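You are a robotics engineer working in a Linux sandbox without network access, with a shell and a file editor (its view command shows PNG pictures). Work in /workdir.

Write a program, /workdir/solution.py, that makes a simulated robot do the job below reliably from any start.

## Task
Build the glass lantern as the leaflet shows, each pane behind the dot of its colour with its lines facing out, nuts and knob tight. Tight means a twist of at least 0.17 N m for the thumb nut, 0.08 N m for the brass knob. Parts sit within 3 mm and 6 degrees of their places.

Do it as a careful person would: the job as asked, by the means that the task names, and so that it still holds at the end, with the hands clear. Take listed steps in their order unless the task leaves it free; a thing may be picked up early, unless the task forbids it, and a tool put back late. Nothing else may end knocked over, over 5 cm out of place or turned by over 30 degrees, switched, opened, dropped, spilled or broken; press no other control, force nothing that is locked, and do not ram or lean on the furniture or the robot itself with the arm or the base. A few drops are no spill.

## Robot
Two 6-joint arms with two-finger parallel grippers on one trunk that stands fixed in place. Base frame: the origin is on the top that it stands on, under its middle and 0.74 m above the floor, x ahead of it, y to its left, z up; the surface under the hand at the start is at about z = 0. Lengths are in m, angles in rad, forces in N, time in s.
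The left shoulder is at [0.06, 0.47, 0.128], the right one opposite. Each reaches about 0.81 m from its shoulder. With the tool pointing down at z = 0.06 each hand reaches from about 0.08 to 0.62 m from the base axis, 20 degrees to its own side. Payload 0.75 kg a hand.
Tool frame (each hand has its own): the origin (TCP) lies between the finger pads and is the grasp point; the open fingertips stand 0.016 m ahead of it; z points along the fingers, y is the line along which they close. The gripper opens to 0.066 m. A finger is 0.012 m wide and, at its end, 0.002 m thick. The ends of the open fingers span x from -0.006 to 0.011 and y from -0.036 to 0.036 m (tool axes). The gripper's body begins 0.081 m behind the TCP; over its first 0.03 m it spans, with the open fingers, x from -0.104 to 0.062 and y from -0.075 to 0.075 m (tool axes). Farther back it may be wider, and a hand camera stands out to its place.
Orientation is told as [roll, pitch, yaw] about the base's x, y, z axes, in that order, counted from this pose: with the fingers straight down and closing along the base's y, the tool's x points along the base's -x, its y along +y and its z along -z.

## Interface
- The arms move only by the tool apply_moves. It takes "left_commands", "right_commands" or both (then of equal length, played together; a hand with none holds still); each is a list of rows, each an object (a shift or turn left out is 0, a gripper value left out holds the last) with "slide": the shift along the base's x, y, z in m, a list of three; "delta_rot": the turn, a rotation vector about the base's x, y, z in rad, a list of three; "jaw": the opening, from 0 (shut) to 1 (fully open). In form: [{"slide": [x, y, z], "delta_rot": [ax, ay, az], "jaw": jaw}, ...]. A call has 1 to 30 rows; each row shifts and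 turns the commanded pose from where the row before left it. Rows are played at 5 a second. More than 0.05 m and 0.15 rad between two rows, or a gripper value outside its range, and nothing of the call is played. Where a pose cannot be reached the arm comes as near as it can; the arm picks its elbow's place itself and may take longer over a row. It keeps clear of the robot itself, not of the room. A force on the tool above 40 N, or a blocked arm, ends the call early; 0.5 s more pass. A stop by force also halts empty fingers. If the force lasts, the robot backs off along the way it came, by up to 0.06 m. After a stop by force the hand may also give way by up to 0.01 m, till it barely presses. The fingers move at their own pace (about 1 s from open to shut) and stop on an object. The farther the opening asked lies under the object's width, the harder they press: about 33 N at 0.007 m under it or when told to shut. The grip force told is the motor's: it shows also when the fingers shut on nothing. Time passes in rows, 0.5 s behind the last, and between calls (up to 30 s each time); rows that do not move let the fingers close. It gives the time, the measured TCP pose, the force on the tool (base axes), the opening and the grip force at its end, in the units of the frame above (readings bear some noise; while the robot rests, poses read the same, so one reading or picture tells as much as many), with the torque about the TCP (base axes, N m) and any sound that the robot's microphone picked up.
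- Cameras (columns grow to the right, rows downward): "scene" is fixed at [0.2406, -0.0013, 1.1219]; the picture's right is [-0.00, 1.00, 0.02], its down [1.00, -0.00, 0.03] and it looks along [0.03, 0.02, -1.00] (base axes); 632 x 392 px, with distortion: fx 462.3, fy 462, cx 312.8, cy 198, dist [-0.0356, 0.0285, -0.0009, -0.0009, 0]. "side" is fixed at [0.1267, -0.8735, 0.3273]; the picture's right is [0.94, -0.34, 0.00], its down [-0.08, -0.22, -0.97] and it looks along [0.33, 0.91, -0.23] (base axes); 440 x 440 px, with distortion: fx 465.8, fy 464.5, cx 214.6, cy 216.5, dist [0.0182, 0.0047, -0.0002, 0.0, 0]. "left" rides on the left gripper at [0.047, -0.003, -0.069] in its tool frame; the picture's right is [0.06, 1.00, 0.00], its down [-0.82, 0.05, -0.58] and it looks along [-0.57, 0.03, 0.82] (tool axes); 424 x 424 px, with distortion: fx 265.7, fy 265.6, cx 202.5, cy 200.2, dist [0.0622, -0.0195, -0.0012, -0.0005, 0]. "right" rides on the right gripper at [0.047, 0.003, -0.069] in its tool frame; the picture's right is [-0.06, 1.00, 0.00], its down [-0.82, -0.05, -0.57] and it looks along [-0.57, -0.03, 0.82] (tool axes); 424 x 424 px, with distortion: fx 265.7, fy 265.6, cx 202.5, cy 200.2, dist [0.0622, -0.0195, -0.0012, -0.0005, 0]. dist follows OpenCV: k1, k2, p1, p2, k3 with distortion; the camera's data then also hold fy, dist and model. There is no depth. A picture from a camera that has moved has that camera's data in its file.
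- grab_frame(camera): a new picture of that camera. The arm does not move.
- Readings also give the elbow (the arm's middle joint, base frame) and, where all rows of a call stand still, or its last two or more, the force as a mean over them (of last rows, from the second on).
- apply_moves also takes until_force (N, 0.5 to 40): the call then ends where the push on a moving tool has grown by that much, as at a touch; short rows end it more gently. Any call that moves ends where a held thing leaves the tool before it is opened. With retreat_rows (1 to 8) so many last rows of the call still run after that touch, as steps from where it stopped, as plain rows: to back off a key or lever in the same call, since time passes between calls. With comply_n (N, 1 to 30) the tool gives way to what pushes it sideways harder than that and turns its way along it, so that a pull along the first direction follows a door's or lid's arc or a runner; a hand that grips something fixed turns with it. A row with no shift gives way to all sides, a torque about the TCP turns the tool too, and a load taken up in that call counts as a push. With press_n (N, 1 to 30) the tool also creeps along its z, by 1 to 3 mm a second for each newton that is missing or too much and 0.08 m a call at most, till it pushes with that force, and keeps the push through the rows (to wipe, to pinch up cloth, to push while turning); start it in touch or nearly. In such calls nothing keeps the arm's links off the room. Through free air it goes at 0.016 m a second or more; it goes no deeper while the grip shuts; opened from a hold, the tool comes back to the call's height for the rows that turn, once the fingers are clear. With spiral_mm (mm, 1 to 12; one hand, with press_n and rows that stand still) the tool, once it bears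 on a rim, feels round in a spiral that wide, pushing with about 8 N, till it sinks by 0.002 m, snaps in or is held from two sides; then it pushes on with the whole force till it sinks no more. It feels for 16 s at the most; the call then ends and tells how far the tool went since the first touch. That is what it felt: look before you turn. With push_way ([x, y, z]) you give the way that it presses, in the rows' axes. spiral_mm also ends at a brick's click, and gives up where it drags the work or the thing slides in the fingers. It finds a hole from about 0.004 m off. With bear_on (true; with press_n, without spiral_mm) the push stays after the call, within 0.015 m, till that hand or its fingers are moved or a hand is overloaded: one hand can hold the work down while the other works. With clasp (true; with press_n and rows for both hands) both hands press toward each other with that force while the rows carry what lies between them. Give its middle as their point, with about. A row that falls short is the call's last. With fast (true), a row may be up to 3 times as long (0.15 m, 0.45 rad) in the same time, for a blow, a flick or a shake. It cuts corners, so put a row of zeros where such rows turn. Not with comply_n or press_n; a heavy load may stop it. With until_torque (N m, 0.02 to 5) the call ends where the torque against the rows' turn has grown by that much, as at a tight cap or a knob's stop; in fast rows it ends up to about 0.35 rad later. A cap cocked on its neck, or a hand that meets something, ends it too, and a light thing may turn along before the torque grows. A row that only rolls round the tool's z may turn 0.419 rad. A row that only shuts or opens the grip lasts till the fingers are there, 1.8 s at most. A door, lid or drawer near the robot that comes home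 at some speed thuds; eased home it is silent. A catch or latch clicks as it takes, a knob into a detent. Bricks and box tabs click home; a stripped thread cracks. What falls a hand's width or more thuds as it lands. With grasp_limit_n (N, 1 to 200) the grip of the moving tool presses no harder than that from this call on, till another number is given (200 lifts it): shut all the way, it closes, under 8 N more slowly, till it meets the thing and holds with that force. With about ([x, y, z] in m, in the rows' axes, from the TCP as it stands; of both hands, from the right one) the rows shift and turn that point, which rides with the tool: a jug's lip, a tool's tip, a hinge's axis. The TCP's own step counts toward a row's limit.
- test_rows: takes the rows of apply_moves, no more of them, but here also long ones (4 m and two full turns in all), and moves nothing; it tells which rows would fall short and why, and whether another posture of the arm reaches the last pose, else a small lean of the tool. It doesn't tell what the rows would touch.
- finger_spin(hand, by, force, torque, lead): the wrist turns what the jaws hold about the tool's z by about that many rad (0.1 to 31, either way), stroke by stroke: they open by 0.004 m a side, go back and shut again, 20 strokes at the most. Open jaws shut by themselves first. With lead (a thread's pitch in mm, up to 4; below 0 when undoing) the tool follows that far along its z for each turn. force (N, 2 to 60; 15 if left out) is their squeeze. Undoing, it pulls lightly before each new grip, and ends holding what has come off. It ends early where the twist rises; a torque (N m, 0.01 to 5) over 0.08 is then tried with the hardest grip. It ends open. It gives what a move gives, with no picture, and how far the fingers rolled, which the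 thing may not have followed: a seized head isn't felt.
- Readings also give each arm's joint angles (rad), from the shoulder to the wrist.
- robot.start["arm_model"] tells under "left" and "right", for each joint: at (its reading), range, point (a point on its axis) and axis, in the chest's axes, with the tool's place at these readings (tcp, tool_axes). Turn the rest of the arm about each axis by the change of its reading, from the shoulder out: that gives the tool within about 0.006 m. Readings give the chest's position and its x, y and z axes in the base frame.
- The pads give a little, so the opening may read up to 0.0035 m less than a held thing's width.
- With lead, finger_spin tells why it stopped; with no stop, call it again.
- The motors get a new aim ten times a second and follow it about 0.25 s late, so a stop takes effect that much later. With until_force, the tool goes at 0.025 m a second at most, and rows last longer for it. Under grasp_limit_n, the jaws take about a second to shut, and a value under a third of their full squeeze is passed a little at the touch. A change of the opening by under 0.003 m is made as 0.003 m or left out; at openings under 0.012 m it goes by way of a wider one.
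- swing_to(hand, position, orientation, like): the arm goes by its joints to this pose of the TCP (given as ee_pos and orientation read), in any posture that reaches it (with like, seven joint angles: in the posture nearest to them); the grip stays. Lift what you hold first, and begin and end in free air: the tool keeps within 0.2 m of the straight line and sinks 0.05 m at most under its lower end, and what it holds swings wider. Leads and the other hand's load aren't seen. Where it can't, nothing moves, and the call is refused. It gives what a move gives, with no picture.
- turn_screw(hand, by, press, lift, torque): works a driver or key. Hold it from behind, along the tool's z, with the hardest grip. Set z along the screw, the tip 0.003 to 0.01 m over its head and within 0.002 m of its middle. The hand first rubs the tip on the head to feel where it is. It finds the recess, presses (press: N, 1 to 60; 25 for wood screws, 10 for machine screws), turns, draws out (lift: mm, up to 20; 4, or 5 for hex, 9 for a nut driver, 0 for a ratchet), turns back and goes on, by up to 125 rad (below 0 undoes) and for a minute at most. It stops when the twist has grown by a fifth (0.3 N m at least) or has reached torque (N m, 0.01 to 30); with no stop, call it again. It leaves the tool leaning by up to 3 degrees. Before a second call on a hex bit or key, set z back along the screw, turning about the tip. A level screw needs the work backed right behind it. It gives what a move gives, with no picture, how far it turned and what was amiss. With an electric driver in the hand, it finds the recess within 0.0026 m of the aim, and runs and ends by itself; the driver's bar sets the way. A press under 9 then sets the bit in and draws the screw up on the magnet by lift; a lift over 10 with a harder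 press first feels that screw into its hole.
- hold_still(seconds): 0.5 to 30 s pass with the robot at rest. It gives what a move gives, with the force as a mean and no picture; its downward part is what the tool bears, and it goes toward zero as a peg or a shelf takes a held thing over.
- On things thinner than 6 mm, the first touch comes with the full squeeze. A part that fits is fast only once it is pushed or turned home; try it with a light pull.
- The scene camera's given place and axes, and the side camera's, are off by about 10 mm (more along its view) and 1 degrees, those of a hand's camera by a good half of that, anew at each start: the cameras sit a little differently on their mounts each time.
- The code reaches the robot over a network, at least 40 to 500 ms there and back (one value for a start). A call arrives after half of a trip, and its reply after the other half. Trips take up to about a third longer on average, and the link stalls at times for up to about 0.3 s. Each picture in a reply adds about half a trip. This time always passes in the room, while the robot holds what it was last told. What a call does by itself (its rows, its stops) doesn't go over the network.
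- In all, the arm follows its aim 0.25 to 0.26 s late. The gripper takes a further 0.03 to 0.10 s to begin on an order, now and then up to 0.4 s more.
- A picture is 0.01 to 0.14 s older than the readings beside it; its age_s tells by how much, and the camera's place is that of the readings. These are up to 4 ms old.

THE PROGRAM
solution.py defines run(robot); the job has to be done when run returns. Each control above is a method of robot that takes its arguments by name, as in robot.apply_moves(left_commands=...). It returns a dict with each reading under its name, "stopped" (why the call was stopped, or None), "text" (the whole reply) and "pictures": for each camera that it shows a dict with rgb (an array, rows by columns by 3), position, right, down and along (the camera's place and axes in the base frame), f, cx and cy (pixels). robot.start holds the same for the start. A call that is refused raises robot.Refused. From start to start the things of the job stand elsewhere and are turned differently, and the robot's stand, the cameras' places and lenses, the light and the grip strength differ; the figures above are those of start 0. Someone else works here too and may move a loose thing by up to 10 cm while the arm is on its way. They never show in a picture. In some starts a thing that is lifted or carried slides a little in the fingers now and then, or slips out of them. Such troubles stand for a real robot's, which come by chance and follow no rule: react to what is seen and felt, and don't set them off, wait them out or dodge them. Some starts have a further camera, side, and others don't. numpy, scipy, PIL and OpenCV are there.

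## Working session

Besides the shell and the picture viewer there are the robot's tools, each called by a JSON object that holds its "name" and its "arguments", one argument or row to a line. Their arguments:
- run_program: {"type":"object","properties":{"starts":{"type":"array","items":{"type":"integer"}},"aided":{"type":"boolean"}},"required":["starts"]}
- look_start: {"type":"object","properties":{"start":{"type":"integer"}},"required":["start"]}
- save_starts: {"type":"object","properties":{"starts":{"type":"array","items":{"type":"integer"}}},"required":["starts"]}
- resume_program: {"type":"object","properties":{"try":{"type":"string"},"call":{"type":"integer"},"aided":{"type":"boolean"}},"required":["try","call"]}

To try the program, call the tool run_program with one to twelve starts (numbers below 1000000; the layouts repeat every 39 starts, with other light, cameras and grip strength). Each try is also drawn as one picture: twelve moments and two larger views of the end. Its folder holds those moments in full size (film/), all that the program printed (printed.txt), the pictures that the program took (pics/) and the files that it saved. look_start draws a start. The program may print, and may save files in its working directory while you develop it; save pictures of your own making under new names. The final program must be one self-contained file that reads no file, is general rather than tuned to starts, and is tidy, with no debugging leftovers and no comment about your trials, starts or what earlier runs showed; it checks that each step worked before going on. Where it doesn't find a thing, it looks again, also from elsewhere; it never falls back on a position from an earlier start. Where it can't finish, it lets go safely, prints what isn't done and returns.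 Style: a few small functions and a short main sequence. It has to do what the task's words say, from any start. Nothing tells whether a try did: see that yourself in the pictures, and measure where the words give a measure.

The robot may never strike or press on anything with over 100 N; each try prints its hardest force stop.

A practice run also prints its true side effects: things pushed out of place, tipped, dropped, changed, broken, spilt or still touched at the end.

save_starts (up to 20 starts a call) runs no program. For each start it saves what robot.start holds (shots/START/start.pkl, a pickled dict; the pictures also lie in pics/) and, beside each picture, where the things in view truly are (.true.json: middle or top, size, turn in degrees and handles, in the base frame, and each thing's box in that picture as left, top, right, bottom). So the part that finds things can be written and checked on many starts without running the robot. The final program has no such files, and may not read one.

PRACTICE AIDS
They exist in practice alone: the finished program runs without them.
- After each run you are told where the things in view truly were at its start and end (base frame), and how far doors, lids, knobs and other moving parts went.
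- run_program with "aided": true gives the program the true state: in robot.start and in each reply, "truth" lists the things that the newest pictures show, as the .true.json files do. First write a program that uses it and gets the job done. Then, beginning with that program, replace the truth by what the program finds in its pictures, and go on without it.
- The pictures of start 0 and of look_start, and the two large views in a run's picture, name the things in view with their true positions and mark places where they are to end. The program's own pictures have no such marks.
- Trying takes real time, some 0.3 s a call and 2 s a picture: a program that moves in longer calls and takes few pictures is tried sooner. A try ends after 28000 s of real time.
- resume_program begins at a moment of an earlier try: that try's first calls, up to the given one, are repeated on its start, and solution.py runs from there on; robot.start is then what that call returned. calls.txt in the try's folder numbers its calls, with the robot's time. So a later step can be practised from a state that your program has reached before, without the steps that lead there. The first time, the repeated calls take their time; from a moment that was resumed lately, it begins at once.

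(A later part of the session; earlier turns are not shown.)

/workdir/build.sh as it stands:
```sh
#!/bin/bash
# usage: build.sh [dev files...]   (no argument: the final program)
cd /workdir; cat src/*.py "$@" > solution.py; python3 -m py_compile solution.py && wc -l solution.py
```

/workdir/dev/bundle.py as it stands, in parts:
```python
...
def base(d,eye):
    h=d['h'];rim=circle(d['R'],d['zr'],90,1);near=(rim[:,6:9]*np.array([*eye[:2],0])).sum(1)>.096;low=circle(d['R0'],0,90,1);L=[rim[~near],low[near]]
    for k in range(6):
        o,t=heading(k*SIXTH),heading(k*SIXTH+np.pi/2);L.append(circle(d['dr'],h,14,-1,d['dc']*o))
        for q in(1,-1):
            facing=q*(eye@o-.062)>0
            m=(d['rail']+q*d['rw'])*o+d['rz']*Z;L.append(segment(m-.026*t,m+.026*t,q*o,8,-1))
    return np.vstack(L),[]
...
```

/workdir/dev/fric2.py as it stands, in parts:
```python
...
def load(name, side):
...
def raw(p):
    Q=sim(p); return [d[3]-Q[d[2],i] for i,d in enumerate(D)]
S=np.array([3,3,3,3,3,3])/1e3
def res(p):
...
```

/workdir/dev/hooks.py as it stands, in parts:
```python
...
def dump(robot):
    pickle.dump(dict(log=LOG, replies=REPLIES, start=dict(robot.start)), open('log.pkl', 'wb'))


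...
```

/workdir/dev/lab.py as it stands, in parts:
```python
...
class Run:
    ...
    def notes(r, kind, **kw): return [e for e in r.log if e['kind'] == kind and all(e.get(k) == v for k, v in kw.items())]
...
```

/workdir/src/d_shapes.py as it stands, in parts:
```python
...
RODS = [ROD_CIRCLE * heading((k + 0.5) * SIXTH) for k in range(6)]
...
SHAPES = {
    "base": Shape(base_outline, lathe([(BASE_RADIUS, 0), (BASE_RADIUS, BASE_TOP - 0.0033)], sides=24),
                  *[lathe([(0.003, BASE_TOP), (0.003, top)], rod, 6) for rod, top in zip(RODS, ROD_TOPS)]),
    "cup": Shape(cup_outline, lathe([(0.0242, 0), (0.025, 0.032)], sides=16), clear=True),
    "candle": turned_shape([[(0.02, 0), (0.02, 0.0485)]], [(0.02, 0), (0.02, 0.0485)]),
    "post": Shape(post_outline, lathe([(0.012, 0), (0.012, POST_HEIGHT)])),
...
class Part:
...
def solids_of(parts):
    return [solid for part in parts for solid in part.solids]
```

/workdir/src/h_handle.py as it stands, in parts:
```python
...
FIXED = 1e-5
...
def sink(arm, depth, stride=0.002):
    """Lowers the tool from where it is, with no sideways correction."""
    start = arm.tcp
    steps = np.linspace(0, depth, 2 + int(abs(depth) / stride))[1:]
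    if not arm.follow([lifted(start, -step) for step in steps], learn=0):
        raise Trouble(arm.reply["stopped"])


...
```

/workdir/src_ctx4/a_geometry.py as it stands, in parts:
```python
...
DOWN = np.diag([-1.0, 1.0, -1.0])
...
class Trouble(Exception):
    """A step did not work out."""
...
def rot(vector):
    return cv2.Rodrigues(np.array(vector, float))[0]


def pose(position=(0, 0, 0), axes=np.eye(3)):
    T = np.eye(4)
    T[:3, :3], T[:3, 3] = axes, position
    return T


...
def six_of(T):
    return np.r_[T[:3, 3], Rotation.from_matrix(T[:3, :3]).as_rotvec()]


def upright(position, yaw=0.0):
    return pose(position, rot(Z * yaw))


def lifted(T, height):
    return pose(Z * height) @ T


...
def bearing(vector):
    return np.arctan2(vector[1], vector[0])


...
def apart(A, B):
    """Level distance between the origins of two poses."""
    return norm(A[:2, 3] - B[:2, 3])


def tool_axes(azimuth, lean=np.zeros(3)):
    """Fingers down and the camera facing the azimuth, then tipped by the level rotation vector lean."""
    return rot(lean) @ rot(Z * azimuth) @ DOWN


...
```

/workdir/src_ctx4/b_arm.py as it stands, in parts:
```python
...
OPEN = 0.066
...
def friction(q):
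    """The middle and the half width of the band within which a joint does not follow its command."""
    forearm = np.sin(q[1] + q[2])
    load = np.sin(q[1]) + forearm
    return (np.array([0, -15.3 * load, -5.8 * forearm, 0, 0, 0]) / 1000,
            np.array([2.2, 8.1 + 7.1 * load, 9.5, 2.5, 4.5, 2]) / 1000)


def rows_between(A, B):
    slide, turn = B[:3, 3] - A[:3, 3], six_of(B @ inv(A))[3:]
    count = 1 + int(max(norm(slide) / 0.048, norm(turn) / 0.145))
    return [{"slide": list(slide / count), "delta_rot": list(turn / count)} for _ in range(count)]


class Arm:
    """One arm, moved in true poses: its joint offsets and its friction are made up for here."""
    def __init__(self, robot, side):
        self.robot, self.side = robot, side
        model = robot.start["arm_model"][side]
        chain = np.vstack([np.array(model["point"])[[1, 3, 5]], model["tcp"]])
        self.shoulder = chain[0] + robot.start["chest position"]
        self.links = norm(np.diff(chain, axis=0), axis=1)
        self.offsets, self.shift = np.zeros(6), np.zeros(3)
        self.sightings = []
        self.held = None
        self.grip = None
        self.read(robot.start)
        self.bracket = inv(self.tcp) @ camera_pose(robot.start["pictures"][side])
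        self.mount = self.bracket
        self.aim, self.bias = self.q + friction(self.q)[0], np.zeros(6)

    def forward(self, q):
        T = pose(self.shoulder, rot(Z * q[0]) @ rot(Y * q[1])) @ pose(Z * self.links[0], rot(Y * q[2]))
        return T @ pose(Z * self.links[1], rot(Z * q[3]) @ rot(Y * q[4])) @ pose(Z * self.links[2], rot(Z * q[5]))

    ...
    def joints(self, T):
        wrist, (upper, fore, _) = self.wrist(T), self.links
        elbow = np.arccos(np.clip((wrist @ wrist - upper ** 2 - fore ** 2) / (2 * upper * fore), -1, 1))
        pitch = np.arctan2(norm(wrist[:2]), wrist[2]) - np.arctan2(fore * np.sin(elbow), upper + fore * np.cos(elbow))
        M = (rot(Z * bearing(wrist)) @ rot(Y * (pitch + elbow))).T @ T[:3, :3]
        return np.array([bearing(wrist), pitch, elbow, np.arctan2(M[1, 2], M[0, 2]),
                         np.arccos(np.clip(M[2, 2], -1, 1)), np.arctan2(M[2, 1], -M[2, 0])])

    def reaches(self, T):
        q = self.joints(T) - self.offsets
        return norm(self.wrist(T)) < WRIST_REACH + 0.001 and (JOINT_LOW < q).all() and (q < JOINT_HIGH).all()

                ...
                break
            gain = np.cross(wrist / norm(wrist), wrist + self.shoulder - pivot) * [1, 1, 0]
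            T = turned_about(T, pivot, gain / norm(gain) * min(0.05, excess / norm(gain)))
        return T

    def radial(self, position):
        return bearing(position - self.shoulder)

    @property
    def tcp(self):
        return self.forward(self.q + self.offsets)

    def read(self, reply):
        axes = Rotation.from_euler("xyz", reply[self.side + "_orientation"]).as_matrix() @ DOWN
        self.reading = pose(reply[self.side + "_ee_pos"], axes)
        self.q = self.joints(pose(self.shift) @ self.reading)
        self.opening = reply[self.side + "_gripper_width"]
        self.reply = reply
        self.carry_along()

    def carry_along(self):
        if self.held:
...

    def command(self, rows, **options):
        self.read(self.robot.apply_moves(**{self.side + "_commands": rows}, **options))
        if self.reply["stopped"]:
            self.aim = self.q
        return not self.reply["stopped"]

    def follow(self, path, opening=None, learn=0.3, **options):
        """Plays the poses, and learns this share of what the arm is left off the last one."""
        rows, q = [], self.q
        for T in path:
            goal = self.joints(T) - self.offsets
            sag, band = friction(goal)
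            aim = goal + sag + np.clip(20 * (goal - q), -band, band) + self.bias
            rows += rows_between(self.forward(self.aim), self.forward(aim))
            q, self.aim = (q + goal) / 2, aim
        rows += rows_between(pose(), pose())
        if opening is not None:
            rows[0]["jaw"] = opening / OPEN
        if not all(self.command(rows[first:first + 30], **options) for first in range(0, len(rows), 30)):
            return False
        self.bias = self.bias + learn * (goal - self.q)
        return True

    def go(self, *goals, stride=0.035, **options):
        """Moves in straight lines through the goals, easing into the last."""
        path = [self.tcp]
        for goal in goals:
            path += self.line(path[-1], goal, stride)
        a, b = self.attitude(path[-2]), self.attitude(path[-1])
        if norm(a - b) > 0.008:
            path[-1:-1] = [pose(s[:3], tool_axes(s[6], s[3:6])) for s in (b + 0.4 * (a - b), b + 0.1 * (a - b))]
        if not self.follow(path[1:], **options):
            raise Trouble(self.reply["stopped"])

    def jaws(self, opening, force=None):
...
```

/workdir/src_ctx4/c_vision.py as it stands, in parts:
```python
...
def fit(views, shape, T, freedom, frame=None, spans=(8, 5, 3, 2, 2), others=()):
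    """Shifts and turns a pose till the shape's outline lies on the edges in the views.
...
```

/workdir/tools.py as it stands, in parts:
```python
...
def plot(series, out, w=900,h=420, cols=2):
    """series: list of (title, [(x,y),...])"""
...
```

```bash
cd /workdir; cat > tmp/a.py <<'E'
from dev.lab import *
R0,R1,H,JJ,TAG,Q=pickle.load(open('tmp/fr.pkl','rb'))
def ewma(g):
    def f(e,h):
        b=np.zeros(6);out=[]
        for x in e: out.append(x-b); b=b+g*(x-b)
        return np.array(out)
    return f
def kal(w,sc):
    def f(e,h):
        x=np.zeros(12);P=np.diag([.004]*3+[.008]*3+[.003]*6)**2;out=[]
        for y,hh in zip(e,h):
            M=np.c_[hh,np.eye(6)];P=P+np.diag(np.r_[np.zeros(6),w])**2;m=y-M@x;out.append(m)
            K=P@M.T@inv(M@P@M.T+np.diag(sc)**2);x=x+K@m;P=P-K@M@P
        return np.array(out)
    return f
o=np.ones(6)/1e3
for nm,R in (('old',R0),('new',R1)):
  for name,f in [('none',ewma(0)),('e.15',ewma(.15)),('e.3',ewma(.3)),('e.5',ewma(.5)),('k0',kal(0*o,3*o)),('k.5',kal(.5*o,3*o)),('k1',kal(o,3*o)),('k2',kal(2*o,3*o))]:
    E=np.vstack([np.einsum('nij,nj->ni',j,f(e,h)) for e,h,j in zip(R,H,JJ)]);T=np.concatenate(TAG)
    print(nm,name,*['%s %d %s'%(t,(T==t).sum(),(np.median(np.abs(E[T==t][:,:3]),0)*1.48e3).round(2)) for t in ('line_up','close_in','hover','take_stock')])
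i=0
for k in range(40,85): print(TAG[i][k].ljust(12),(R1[i][k]*1e3).round(1),Q[i][k].round(2))
E
time ./py tmp/a.py
```

```text
old none line_up 204 [1.21 1.51 8.31] close_in 93 [1.27 1.21 6.3 ] hover 34 [1.68 1.58 7.14] take_stock 270 [1.62 1.11 2.97]
old e.15 line_up 204 [1.   0.9  2.47] close_in 93 [1.55 2.03 1.31] hover 34 [1.92 2.42 2.96] take_stock 270 [1.18 1.19 1.34]
old e.3 line_up 204 [0.86 0.83 2.  ] close_in 93 [1.42 1.5  1.13] hover 34 [2.24 3.19 2.48] take_stock 270 [1.1  1.16 1.27]
old e.5 line_up 204 [0.74 0.69 1.73] close_in 93 [0.93 0.9  0.94] hover 34 [2.09 3.32 2.66] take_stock 270 [1.22 1.2  1.15]
old k0 line_up 204 [1.02 0.96 4.26] close_in 93 [0.95 1.09 1.13] hover 34 [1.43 1.48 2.44] take_stock 270 [1.08 1.   0.92]
old k.5 line_up 204 [0.69 0.61 2.77] close_in 93 [0.85 0.97 1.14] hover 34 [1.42 1.11 2.74] take_stock 270 [0.93 1.02 0.86]
old k1 line_up 204 [0.62 0.64 2.31] close_in 93 [0.71 0.85 1.  ] hover 34 [1.92 1.36 2.89] take_stock 270 [1.   1.14 0.85]
old k2 line_up 204 [0.6  0.59 1.81] close_in 93 [0.67 0.68 0.88] hover 34 [2.14 1.54 2.82] take_stock 270 [1.06 1.11 0.89]
new none line_up 204 [1.22 1.48 5.4 ] close_in 93 [1.03 0.93 5.74] hover 34 [1.15 1.59 7.64] take_stock 270 [1.74 1.15 3.69]
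new e.15 line_up 204 [0.82 0.99 1.05] close_in 93 [1.91 2.29 1.19] hover 34 [1.67 2.33 2.03] take_stock 270 [1.06 1.03 1.41]
new e.3 line_up 204 [0.72 0.92 1.06] close_in 93 [1.63 1.81 1.12] hover 34 [2.03 3.28 2.14] take_stock 270 [0.95 1.16 1.3 ]
new e.5 line_up 204 [0.62 0.68 1.11] close_in 93 [1.1  1.32 0.92] hover 34 [2.12 3.52 2.48] take_stock 270 [1.02 1.21 1.17]
new k0 line_up 204 [1.15 0.92 1.39] close_in 93 [0.86 0.98 0.88] hover 34 [1.56 1.4  2.88] take_stock 270 [1.08 0.97 1.01]
new k.5 line_up 204 [0.59 0.56 1.18] close_in 93 [1.05 1.14 1.03] hover 34 [1.32 1.14 1.97] take_stock 270 [0.98 0.95 0.87]
new k1 line_up 204 [0.58 0.58 1.18] close_in 93 [0.93 1.   0.92] hover 34 [1.82 1.22 1.79] take_stock 270 [0.92 0.98 0.92]
new k2 line_up 204 [0.53 0.55 1.24] close_in 93 [0.69 0.83 0.94] hover 34 [2.06 1.47 1.86] take_stock 270 [0.95 0.97 0.91]
pull_base    [-2.9  4.8  7.4  6.1 -8.5 -2.6] [-1.31  0.6   0.97 -0.05  1.55 -0.35]
pull_base    [-1.2  5.6  2.7  2.8 -8.2 -3.4] [-1.31  0.61  1.07 -0.06  1.44 -0.35]
pull_base    [-1.5  8.8 -1.4  1.1 -7.3 -0.2] [-1.31  0.64  1.17 -0.06  1.32 -0.35]
find_base    [-1.3 -3.1  8.8  5.8 -9.8 -6.5] [-1.3  -0.02  1.72 -0.05  1.11 -0.04]
study_base   [-11.2   2.2   5.4  13.2  -9.5 -19.9] [-1.32 -0.01  1.73 -0.04  1.11 -0.05]
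study_base   [ -7.3   8.2  11.7   8.  -11.5 -11.9] [-1.31 -0.53  2.22 -0.05  0.83 -0.04]
study_base   [-3.1  8.3  2.4 -4.4 -1.8 -2. ] [-1.45  0.18  1.52 -0.02  1.13 -1.59]
study_base   [ -4.7   1.7  16.4   3.7 -17.9 -10.7] [-1.16  0.17  1.54 -0.1   1.11  1.51]
study_base   [ -5.8   4.8   5.    7.5 -10.9  -5.1] [-1.31  0.44  1.21 -0.05  1.47 -0.04]
study_base   [ -1.2   8.8   8.3 -15.8 -15.1  12.1] [-1.39 -0.01  1.82  0.    0.72 -2.75]
study_base   [ -5.7  -3.4  20.2   8.8 -22.5  -3.2] [-0.86  0.4   1.35 -0.5   1.41  1.17]
take_stock   [ -9.5   0.8  20.    6.6 -15.5 -10.3] [-1.16  0.43  0.89 -0.05  1.8  -0.39]
take_stock   [ -5.9  -7.1  30.6   3.4 -19.9  -4.6] [-0.7   0.42  0.9  -0.05  1.8  -0.39]
take_stock   [ -4.7  -8.1  31.    2.3 -17.9  -6.9] [-0.25  0.42  0.9  -0.05  1.8  -0.39]
take_stock   [  1.  -13.3  37.6   2.8 -18.5   0.5] [ 0.21  0.42  0.9  -0.05  1.8  -0.38]
take_stock   [ -0.8  -6.5  20.5   3.  -11.5  -1. ] [ 0.21 -0.32  1.68 -0.05  1.76 -0.38]
take_stock   [ -6.6  -7.7  22.2   3.8 -11.2 -12.7] [-0.25 -0.32  1.68 -0.05  1.76 -0.4 ]
take_stock   [ -8.5  -2.1  18.4   2.6  -9.2 -11.2] [-0.7  -0.31  1.67 -0.05  1.76 -0.39]
take_stock   [-12.9   0.1  19.5   8.2 -14.7 -14. ] [-1.16 -0.31  1.68 -0.05  1.75 -0.39]
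take_stock   [ -5.2 -29.5  72.9   2.4 -50.2  -9.8] [-1.15  0.65  0.55 -0.06  1.91  2.11]
take_stock   [ -2.2 -28.3  67.   -2.  -45.3  -2.9] [-0.7   0.66  0.53 -0.06  1.92  2.12]
take_stock   [  0.  -40.9  91.5   3.3 -57.2  -2.1] [-0.24  0.65  0.55 -0.05  1.92  2.12]
take_stock   [  4.5 -35.8  83.3   0.7 -54.8   0.1] [ 0.22  0.66  0.53 -0.06  1.93  2.12]
take_stock   [  2.9 -13.7  35.1  -0.4 -25.    2.3] [ 0.35 -0.01  1.41 -0.05  1.72  2.32]
take_stock   [  1.7 -16.3  35.2  -1.1 -27.8  -4.4] [-0.26 -0.02  1.42 -0.05  1.71  2.31]
take_stock   [ -4.6 -15.1  36.7   2.3 -31.3  -8. ] [-0.88 -0.02  1.43 -0.05  1.71  2.31]
fetch        [  0.3  -0.6  23.8  -0.8 -18.9  -5.2] [-1.23  0.39  0.98 -0.06  1.76 -1.11]
take         [ -6.5   1.6  18.5   4.1 -21.6 -11.3] [-0.96 -0.02  1.83 -0.05  1.32  0.47]
close_in     [ -6.6   4.6  14.3   7.1 -22.6 -18. ] [-0.95  0.01  1.9  -0.05  1.21  0.48]
close_in     [ -6.6   6.8  16.5   6.4 -25.2 -11.3] [-0.95  0.04  1.95 -0.05  1.13  0.49]
close_in     [ -4.4   9.4  11.8   2.5 -21.3  -7.4] [-0.95  0.03  1.96 -0.05  1.14  0.48]
take         [ -9.4  -0.2  24.9   6.7 -26.6 -16.8] [-0.95 -0.05  1.82 -0.05  1.35  0.47]
hover        [ -5.2  -6.5  32.6  -0.3 -22.8  -5.3] [-1.23  0.35  1.09 -0.06  1.69 -1.11]
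line_up      [-3.3  1.9 14.1  0.5 -9.9 -4.1] [-1.23  0.34  1.15 -0.05  1.63 -1.13]
line_up      [ -1.4   0.   21.8  -3.1 -14.9  -2.5] [-1.24  0.34  1.16 -0.05  1.61 -1.13]
line_up      [ -1.3  -1.9  27.7  -1.  -22.   -7.2] [-1.24  0.34  1.17 -0.05  1.61 -1.15]
line_up      [ -3.2  -2.6  25.9   0.7 -22.3  -7. ] [-1.24  0.34  1.16 -0.04  1.61 -1.14]
install      [  0.9   5.   15.4  -3.5 -13.4  -4. ] [-1.23  0.38  1.36 -0.06  1.39 -1.13]
take         [ -3.4   0.2  20.3   7.2 -24.3 -10.5] [-0.79  0.08  1.73 -0.04  1.31  0.89]
close_in     [ -5.    5.9  16.5  10.8 -28.6 -16. ] [-0.79  0.11  1.8  -0.05  1.2   0.9 ]
close_in     [ -4.3   5.8  19.1   2.8 -33.8  -9.6] [-0.79  0.14  1.85 -0.06  1.13  0.9 ]
close_in     [ -5.    4.7  20.5   7.  -33.5 -14.8] [-0.79  0.13  1.85 -0.05  1.14  0.88]
take         [ -6.4  -0.   24.5   6.9 -28.2 -12.3] [-0.79  0.07  1.7  -0.05  1.35  0.89]
hover        [ -0.5  -2.6  24.9  -5.7 -17.5  -5.9] [-1.4   0.38  0.99 -0.08  1.75 -2.06]
line_up      [ -0.1   0.8  21.5  -3.2 -15.6  -2.9] [-1.4   0.38  1.07 -0.07  1.67 -2.05]
real	0m0.835s
user	0m0.956s
sys	0m0.068s
```

```bash
cd /workdir; cat > tmp/a.py <<'E'
from dev.lab import *
R0,R1,H,JJ,TAG,Q=pickle.load(open('tmp/fr.pkl','rb'))
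S=[]
for i in (0,1,2,4,5,6):
    C=np.einsum('nij,nj->ni',JJ[i],R1[i])*1e3
    S.append(('run %d shift'%i,[(np.arange(len(C)),C[:,k]) for k in range(3)]+[(np.arange(len(C)),np.array([{'pull_base':-12,'line_up':-14,'close_in':-13}.get(t,-15) for t in TAG[i]]))]))
    S.append(('run %d rot'%i,[(np.arange(len(C)),C[:,3+k]) for k in range(3)]))
plot(S,'tmp/m1.png',w=800,h=220,cols=2)
E
time ./py tmp/a.py
```

```text
real	0m0.594s
user	0m0.708s
sys	0m0.075s
```

View /workdir/tmp/m1.png

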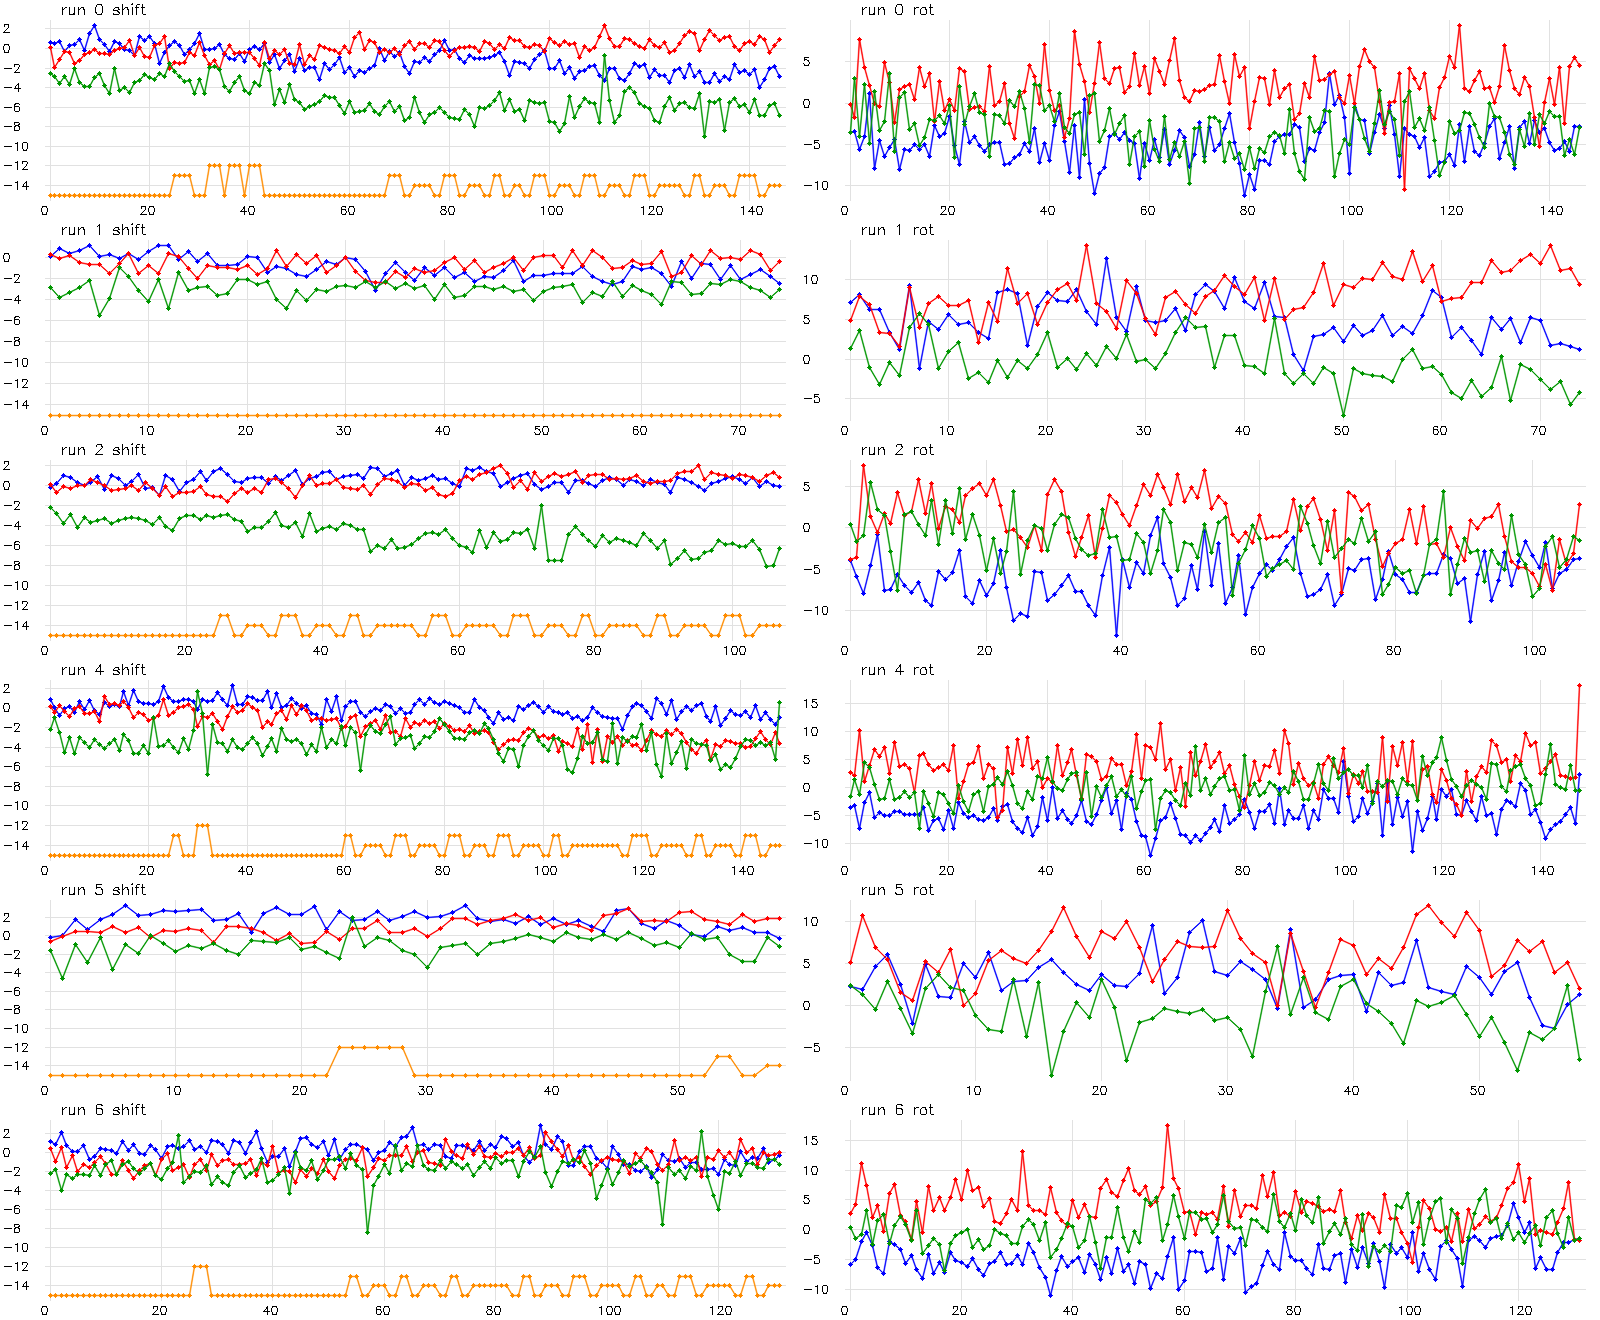

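```bash
cd /workdir; cat > tmp/a.py <<'E'
from dev.lab import *
R0,R1,H,JJ,TAG,Q=pickle.load(open('tmp/fr.pkl','rb'))
def cart(g,gr,fine):
    def f(e,h,tags):
        b=np.zeros(6);out=[]
        for x,hh,t in zip(e,h,tags):
            c=inv(hh)@x;out.append(c-b); k=fine if t in('line_up','close_in') else g; b=b+np.r_[[k]*3,[gr]*3]*(c-b)
        return np.array(out)
    return f
for nm,R in (('old',R0),('new',R1)):
  for g in [(.15,.15,.15),(.3,.3,.3),(.3,.15,.45),(.2,.15,.3),(.5,.5,.5)]:
    E=np.vstack([cart(*g)(e,h,t) for e,h,t in zip(R,H,TAG)]);T=np.concatenate(TAG)
    print(nm,g,*['%s %s'%(t,(np.median(np.abs(E[T==t][:,:5]),0)*1.48e3).round(2)) for t in ('line_up','close_in','hover')])
E
time ./py tmp/a.py
```

```text
old (0.15, 0.15, 0.15) line_up [0.68 0.59 2.53 2.93 6.16] close_in [0.63 0.62 1.46 2.67 3.26] hover [0.94 0.75 2.75 1.96 3.49]
old (0.3, 0.3, 0.3) line_up [0.62 0.57 2.12 3.01 5.68] close_in [0.56 0.62 1.14 2.84 3.49] hover [0.97 0.72 2.33 2.66 4.26]
old (0.3, 0.15, 0.45) line_up [0.63 0.54 1.73 2.93 6.16] close_in [0.63 0.55 1.07 2.67 3.26] hover [0.95 0.72 2.17 1.96 3.49]
old (0.2, 0.15, 0.3) line_up [0.62 0.53 1.98 2.93 6.16] close_in [0.6  0.59 1.42 2.67 3.26] hover [0.99 0.77 2.49 1.96 3.49]
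old (0.5, 0.5, 0.5) line_up [0.62 0.59 1.73 3.26 5.39] close_in [0.58 0.64 0.91 2.79 2.55] hover [0.98 0.65 2.15 3.77 4.01]
new (0.15, 0.15, 0.15) line_up [0.59 0.51 1.14 2.27 3.83] close_in [0.62 0.71 0.85 3.27 3.14] hover [1.09 0.92 2.04 2.19 3.91]
new (0.3, 0.3, 0.3) line_up [0.53 0.55 1.11 2.33 3.95] close_in [0.6  0.69 0.81 2.88 2.92] hover [1.14 0.77 1.99 2.45 3.65]
new (0.3, 0.15, 0.45) line_up [0.53 0.51 1.09 2.27 3.83] close_in [0.58 0.61 0.83 3.27 3.14] hover [1.23 0.69 1.82 2.19 3.91]
new (0.2, 0.15, 0.3) line_up [0.55 0.5  0.97 2.27 3.83] close_in [0.58 0.68 0.82 3.27 3.14] hover [1.11 0.81 1.94 2.19 3.91]
new (0.5, 0.5, 0.5) line_up [0.57 0.53 1.13 2.55 4.26] close_in [0.61 0.63 0.8  2.55 2.86] hover [1.26 0.69 1.72 2.86 3.46]
real	0m0.744s
user	0m0.874s
sys	0m0.066s
```

```bash
cd /workdir; python3 - <<'E'
s=open('dev/fric2.py').read()
i=s.index("S=np.array([3,3")
s=s[:i]+'''
from scipy.signal import lfilter
def res(p):
    R=[]
    for e,j in zip(raw(p),JJ):
        c=np.einsum('nij,nj->ni',j,e); c=c-c[:4].mean(0); b=lfilter([0,.15],[1,-.85],c,axis=0); R.append((c-b)*[1e3,1e3,1e3,300,300,300])
    return np.vstack(R).ravel()
p=np.r_[[.4]*6,2.2,8.1,9.5,2.5,4.5,2,[2]*6,-15.3,7.1,-5.8,0]
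print('before',(np.median(np.abs(res(p).reshape(-1,6)),0)*1.48).round(2))
lo=np.r_[[.1]*6,[0]*6,[0]*6,[-50]*4];hi=np.r_[[.9]*6,[30]*6,[20]*6,[50]*4]
s=least_squares(res,p,loss='soft_l1',bounds=(lo,hi),x_scale=np.r_[[.1]*6,[2]*6,[1]*6,2,2,2,2],max_nfev=14,diff_step=1e-2)
print('alpha',s.x[:6],'\\nwidth',s.x[6:12],'\\ncreep',s.x[12:18],'\\nload',s.x[18:]);print('after',(np.median(np.abs(res(s.x).reshape(-1,6)),0)*1.48).round(2))
pickle.dump((raw(p),raw(s.x),H,JJ,[d[4] for d in D],[d[3] for d in D],s.x),open('tmp/fr.pkl','wb'))
'''
open('dev/fric2.py','w').write(s);open('tmp/a.py','w').write(s)
E
time ./py tmp/a.py
```

```text
before [0.73 0.72 1.32 0.8  1.15 0.78]
alpha [0.3764 0.7185 0.55   0.2626 0.472  0.3687] 
width [2.6221 4.5083 9.4152 1.9744 8.26   2.7865] 
creep [ 3.2445  0.9766  3.3712  7.3127 11.4655  6.2063] 
load [-18.0158  11.0295  -6.8259   3.7921]
after [0.67 0.66 0.84 0.69 0.87 0.77]
real	1m30.243s
user	1m30.593s
sys	0m0.194s
```

```bash
cd /workdir; python3 - <<'E'
s=open('src/b_arm.py').read()
s=s.replace('''    load = np.sin(q[1]) + forearm
    return (np.array([0, -15.3 * load, -5.8 * forearm, 0, 0, 0]) / 1000,
            np.array([2.2, 8.1 + 7.1 * load, 9.5, 2.5, 4.5, 2]) / 1000)
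''','''    load = np.sin(q[1]) + forearm
    return (np.array([0, 3.8 * forearm - 18 * load, -6.8 * forearm, 0, 0, 0]) / 1000,
            np.array([2.2, 4.3 + 10.5 * load, 8.5, 1.7, 4.5, 2]) / 1000)


def give(q):
    """How far the commands must lie beyond the joints for each newton that the upright tool pushes down with."""
    forearm = np.sin(q[1] + q[2])
    return np.array([0, np.sin(q[1]) + forearm, forearm, 0, 0, 0]) * 0.0023
''')
s=s.replace('''        self.aim, self.bias = self.q + friction(self.q)[0], np.zeros(6)
''','''        self.aim = self.resting_aim
''')
s=s.replace('''    def read(self, reply):''','''    @property
    def resting_aim(self):
        """About where the robot itself sets the joints' commands, at the start and after a stop."""
        return self.q + 1.2 * friction(self.q)[0]

    def read(self, reply):''')
i=s.index("    def command(self, rows");j=s.index("    def go(self")
s=s[:i]+'''    def command(self, rows, **options):
        self.read(self.robot.apply_moves(**{self.side + "_commands": rows}, **options))
        if self.reply["stopped"] or "out of reach" in self.reply["text"]:
            self.aim = self.resting_aim
            return False
        return True

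    def play(self, aims, opening=None, pause=1, **options):
        """Takes the joints' commands through the aims; tells whether nothing stopped it."""
        rows = []
        for aim in aims:
            rows += rows_between(self.forward(self.aim), self.forward(aim))
            self.aim = aim
        rows += [{"slide": [0, 0, 0]} for _ in range(pause)]
        if opening is not None:
            rows[0]["jaw"] = opening / OPEN
        return all(self.command(rows[first:first + 30], **options) for first in range(0, len(rows), 30))

    def follow(self, path, opening=None, learn=0.3):
        """Moves through the poses, and learns this share of what the arm is left off the last one."""
        aims, q = [], self.q
        for T in path:
            goal = self.joints(T) - self.offsets
            sag, band = friction(goal)
            aims.append(goal + sag + np.clip(20 * (goal - q), -band, band))
            q = (q + goal) / 2
        if not self.play(aims, opening):
            raise Trouble(self.reply["stopped"] or "the %s arm does not get there" % self.side)
        self.aim = self.aim - learn * (goal - self.q)

'''+s[j:]
s=s.replace('''        if not self.follow(path[1:], **options):
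            raise Trouble(self.reply["stopped"])
''','''        self.follow(path[1:], **options)
''')
open('src/b_arm.py','w').write(s)
E
./build.sh; cat > dev/minisim.py <<'E'
from dev.lab import *
P=pickle.load(open('tmp/fr.pkl','rb'))[-1]
r=Run('024_start7'); rng=np.random.default_rng(0)
class Sim:
    def __init__(m):
        m.start=r.start; m.a=Arm(m,'left'); m.q=m.a.q.copy(); m.C=m.a.forward(m.a.aim); m.cur=m.a.aim
    def step(m,aim,n=1):
        p=P;al=p[:6];cr=p[12:18]/100
        for _ in range(n):
            q=m.q;g2=np.sin(q[1]+q[2]);g1=np.sin(q[1])+g2;c=np.zeros(6);W=p[6:12]/1e3;c[1]=(p[18]*g1+p[21]*g2)/1e3;W[1]+=p[19]*g1/1e3;c[2]=p[20]*g2/1e3
            e=aim-q-c;sl=np.clip(e,-W,W);m.q=q+al*(e-sl)+cr*sl
    def apply_moves(m,left_commands,**k):
        m.step(m.cur,8); m.track=[]
        for row in left_commands:
            m.C=pose(m.C[:3,3]+row.get('slide',[0,0,0]),rot(row.get('delta_rot',[0,0,0]))@m.C[:3,:3]); new=m.a.joints(m.C); m.step((m.cur+new)/2); m.step(new); m.cur=new; m.track.append(m.a.forward(m.q)[:3,3])
        m.step(m.cur,5); T=m.a.forward(m.q)
        return dict(left_ee_pos=T[:3,3],left_orientation=Rotation.from_matrix(T[:3,:3]@DOWN).as_euler('xyz'),left_gripper_width=.03,stopped=None,text='')
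def trial(show=True):
    m=Sim();a=Arm(m,'left');E={}
    for k in range(25):
        G=pose([rng.uniform(.15,.3),rng.uniform(-.03,.3),rng.uniform(.05,.2)],tool_axes(rng.uniform(-2.5,.5)))
        if not a.reaches(lifted(G,.05)): continue
        def rec(n,G): E.setdefault(n,[]).append(np.r_[(a.tcp-G)[:3,3]@rot(Z*a.q[0]),six_of(a.tcp@inv(G))[3:]@rot(Z*a.q[0])]*1e3)
        a.go(lifted(G,.05),lifted(G,.025)); rec('hover',lifted(G,.025))
        for i in range(3): a.go(lifted(G,.012),lifted(G,.004),stride=.004,learn=.3); rec('line%d'%i,lifted(G,.004))
        S=a.tcp; sink(a,.012); rec('sink',lifted(S,-.012))
        S=a.tcp; a.go(lifted(S,.03),stride=.012); rec('rise',lifted(S,.03))
        a.go(lifted(G,.0),stride=.01); rec('close0',G)
        G=pose(rng.normal(0,.001,3))@G; a.go(G,stride=.01); rec('close1',G)
    for n,e in E.items(): print(n.ljust(7),np.mean(e,0).round(2),np.std(e,0).round(2))
trial()
E
cp dev/minisim.py tmp/a.py; ./py tmp/a.py
```

```text
1602 solution.pyTraceback (most recent call last):
  File "/workdir/tmp/a.py", line 31, in <module>
    trial()
    ~~~~~^^
  File "/workdir/tmp/a.py", line 26, in trial
    S=a.tcp; sink(a,.012); rec('sink',lifted(S,-.012))
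             ~~~~^^^^^^^^
  File "/workdir/solution.py", line 1214, in sink
    raise Trouble(arm.reply["stopped"])
solution.Trouble: None
```

```bash
cd /workdir; python3 - <<'E'
s=open('src/h_handle.py').read()
s=s.replace('''    if not arm.follow([lifted(start, -step) for step in steps], learn=0):
        raise Trouble(arm.reply["stopped"])
''','''    arm.follow([lifted(start, -step) for step in steps], learn=0)
''')
open('src/h_handle.py','w').write(s)
E
./build.sh; ./py tmp/a.py
```

```text
1601 solution.py
hover   [ 0.45 -0.11  1.33 -0.24 -4.73  0.14] [1.24 0.1  2.81 0.56 9.2  0.56]
line0   [-0.21  0.15 -0.61  0.57  2.05 -0.14] [0.36 0.13 0.9  0.46 2.68 0.83]
line1   [-0.13 -0.14 -0.4  -0.46  1.26  0.26] [0.25 0.16 0.59 0.68 1.87 0.93]
line2   [-0.09  0.13 -0.31  0.69  0.96 -0.28] [0.17 0.13 0.43 0.59 1.29 0.8 ]
sink    [-0.07  0.02 -0.31  0.12  0.6   0.14] [0.12 0.04 0.29 0.18 0.88 0.17]
rise    [ 0.13 -0.03  0.43 -0.04 -0.47 -0.2 ] [0.2  0.04 0.32 0.24 0.9  0.22]
close0  [-0.19 -0.06 -0.18 -0.46  1.14  0.39] [0.08 0.13 0.31 0.36 0.77 0.74]
close1  [ 0.07  0.03 -0.28  0.43 -0.26 -0.13] [0.52 0.12 0.45 0.3  2.25 0.35]
```

```bash
cd /workdir; cat > tmp/a.py <<'E'
from dev.lab import *
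for name in ('024_start25','024_start4','024_start2','024_start7'):
  r=Run(name)
  print(name,[(n,l[:150]) for n,(nm,kw,q) in r.replies.items() for l in q['text'].split('\n') if 'out of reach' in l][:3])
  out=[]
  for f in r.notes('fit'):
    if f['what']!='nut' or f['tag'] not in('standing/screw_on','standing/install'): continue
    ring=[p for k,p in f['parts'] if k=='ring'][0]; base=[p for k,p in f['parts'] if k=='base'][0]
    v=Vw(r,f['view']); o=solids_of([Part(*x) for x in f['parts']])
    S=min((base@pose(RODS[k]+.134*Z) for k in (1,3,5)),key=lambda S:apart(S,f['T']))
    T=lifted(upright(S[:3,3]),max(0,f['T'][2,3]-S[2,3])); fr=upright(S[:3,3],bearing(S[:3,3]-v.pose[:3,3]))
    k,sh,_=fit([v],SHAPES['nut'],T,[FIXED,.001,.003,FIXED,FIXED,FIXED],fr,others=())
    d=(inv(fr)@k)[:3,3]*1e3
    out.append('%d %.1f(%.1f %.2f)%s'%(f['call'],d[2],d[1],sh,' END\n' if 'install' in f['tag'] else ''))
  print(*out)
E
./py tmp/a.py
```

```text
024_start25 []
498 5.8(-0.4 0.73) 510 3.7(-0.4 0.82) 520 3.9(-0.4 0.63) 530 3.3(-0.7 0.70) 540 1.4(-0.5 0.84) 554 0.1(0.6 0.78) 568 0.2(0.4 0.97) END
 615 5.8(0.4 0.74) 625 5.0(0.4 0.63) 637 4.2(0.4 0.74) 647 3.3(0.9 0.69) 659 2.5(0.8 0.66) 669 1.4(0.4 0.57) 683 1.4(-0.9 0.94) END
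 730 5.4(0.7 0.81) 740 4.7(0.6 0.81) 752 3.7(0.5 0.84) 766 2.9(0.6 0.81) 780 1.8(0.5 0.75) 794 1.1(0.5 0.79) 817 2.2(-0.7 0.77) END

024_start4 [(850, "left hand out of reach, approached as far as the arm can: row 11 (row 11: the arm would meet the robot's body; short by 0.01 m and 0.0 rad)"), (852, "left hand out of reach, approached as far as the arm can: row 3 (row 3: the arm would meet the robot's body; short by 0.008 m and 0.0 rad)"), (854, "left hand out of reach, approached as far as the arm can: row 4 (row 4: the arm would meet the robot's body; short by 0.008 m and 0.0 rad)")]
480 6.4(1.0 0.75) 490 5.7(0.7 0.66) 504 5.4(1.0 0.67) 514 5.9(1.1 0.59) 524 4.0(1.0 0.68) 534 3.3(0.9 0.71) 544 2.6(1.1 0.71) 554 2.3(1.0 0.73) 564 1.8(1.0 0.63) 574 1.4(1.0 0.68) 586 0.5(0.7 0.70) 598 -1.0(0.0 0.97) END
 623 6.6(-0.1 0.80) 635 5.1(0.5 0.75) 645 2.8(0.4 0.75) 672 2.7(0.4 0.76) 686 2.3(0.6 0.81) 698 1.1(0.5 0.68) 708 0.2(0.7 0.66) 721 2.0(-0.4 0.70) END

024_start2 []
460 6.7(0.2 0.71) 474 6.1(0.2 0.73) 484 5.3(0.3 0.64) 496 4.6(0.1 0.68) 510 2.9(0.6 0.66) 524 0.6(1.0 0.67) 538 0.1(0.5 0.68) 553 -3.3(0.7 0.40) END
 584 5.2(1.1 0.79) 596 3.2(0.6 0.64) 606 1.6(0.9 0.59) 616 1.2(1.3 0.56) 630 5.3(1.0 0.40) 644 6.2(1.2 0.31) 658 3.0(-0.5 0.26) 670 1.4(1.3 0.46) END
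 715 9.0(1.9 0.33) 725 3.1(0.3 0.37) 752 14.1(1.7 0.21)
024_start7 []
327 5.0(1.2 0.78) 341 3.7(1.0 0.65) 351 3.0(1.3 0.77) 361 1.8(1.3 0.70) 375 1.2(1.2 0.79) 387 0.3(1.2 0.69) 399 -0.3(1.2 0.71) 424 7.3(0.5 0.35) 537 -0.6(0.7 0.58) 551 -0.7(-1.4 0.20) 563 3.7(-0.5 0.03) 573 -1.3(0.5 0.07) 602 0.7(0.3 0.20) 616 0.0(0.3 0.08) 712 0.6(0.5 0.70) 722 0.5(0.1 0.80) 736 0.6(2.7 0.62) 750 0.8(0.0 0.20) 760 -1.3(1.6 0.25) 774 -1.7(-0.4 0.30) 788 0.5(1.6 0.24) 802 -0.0(0.4 0.28) 812 1.0(1.6 0.34)
```

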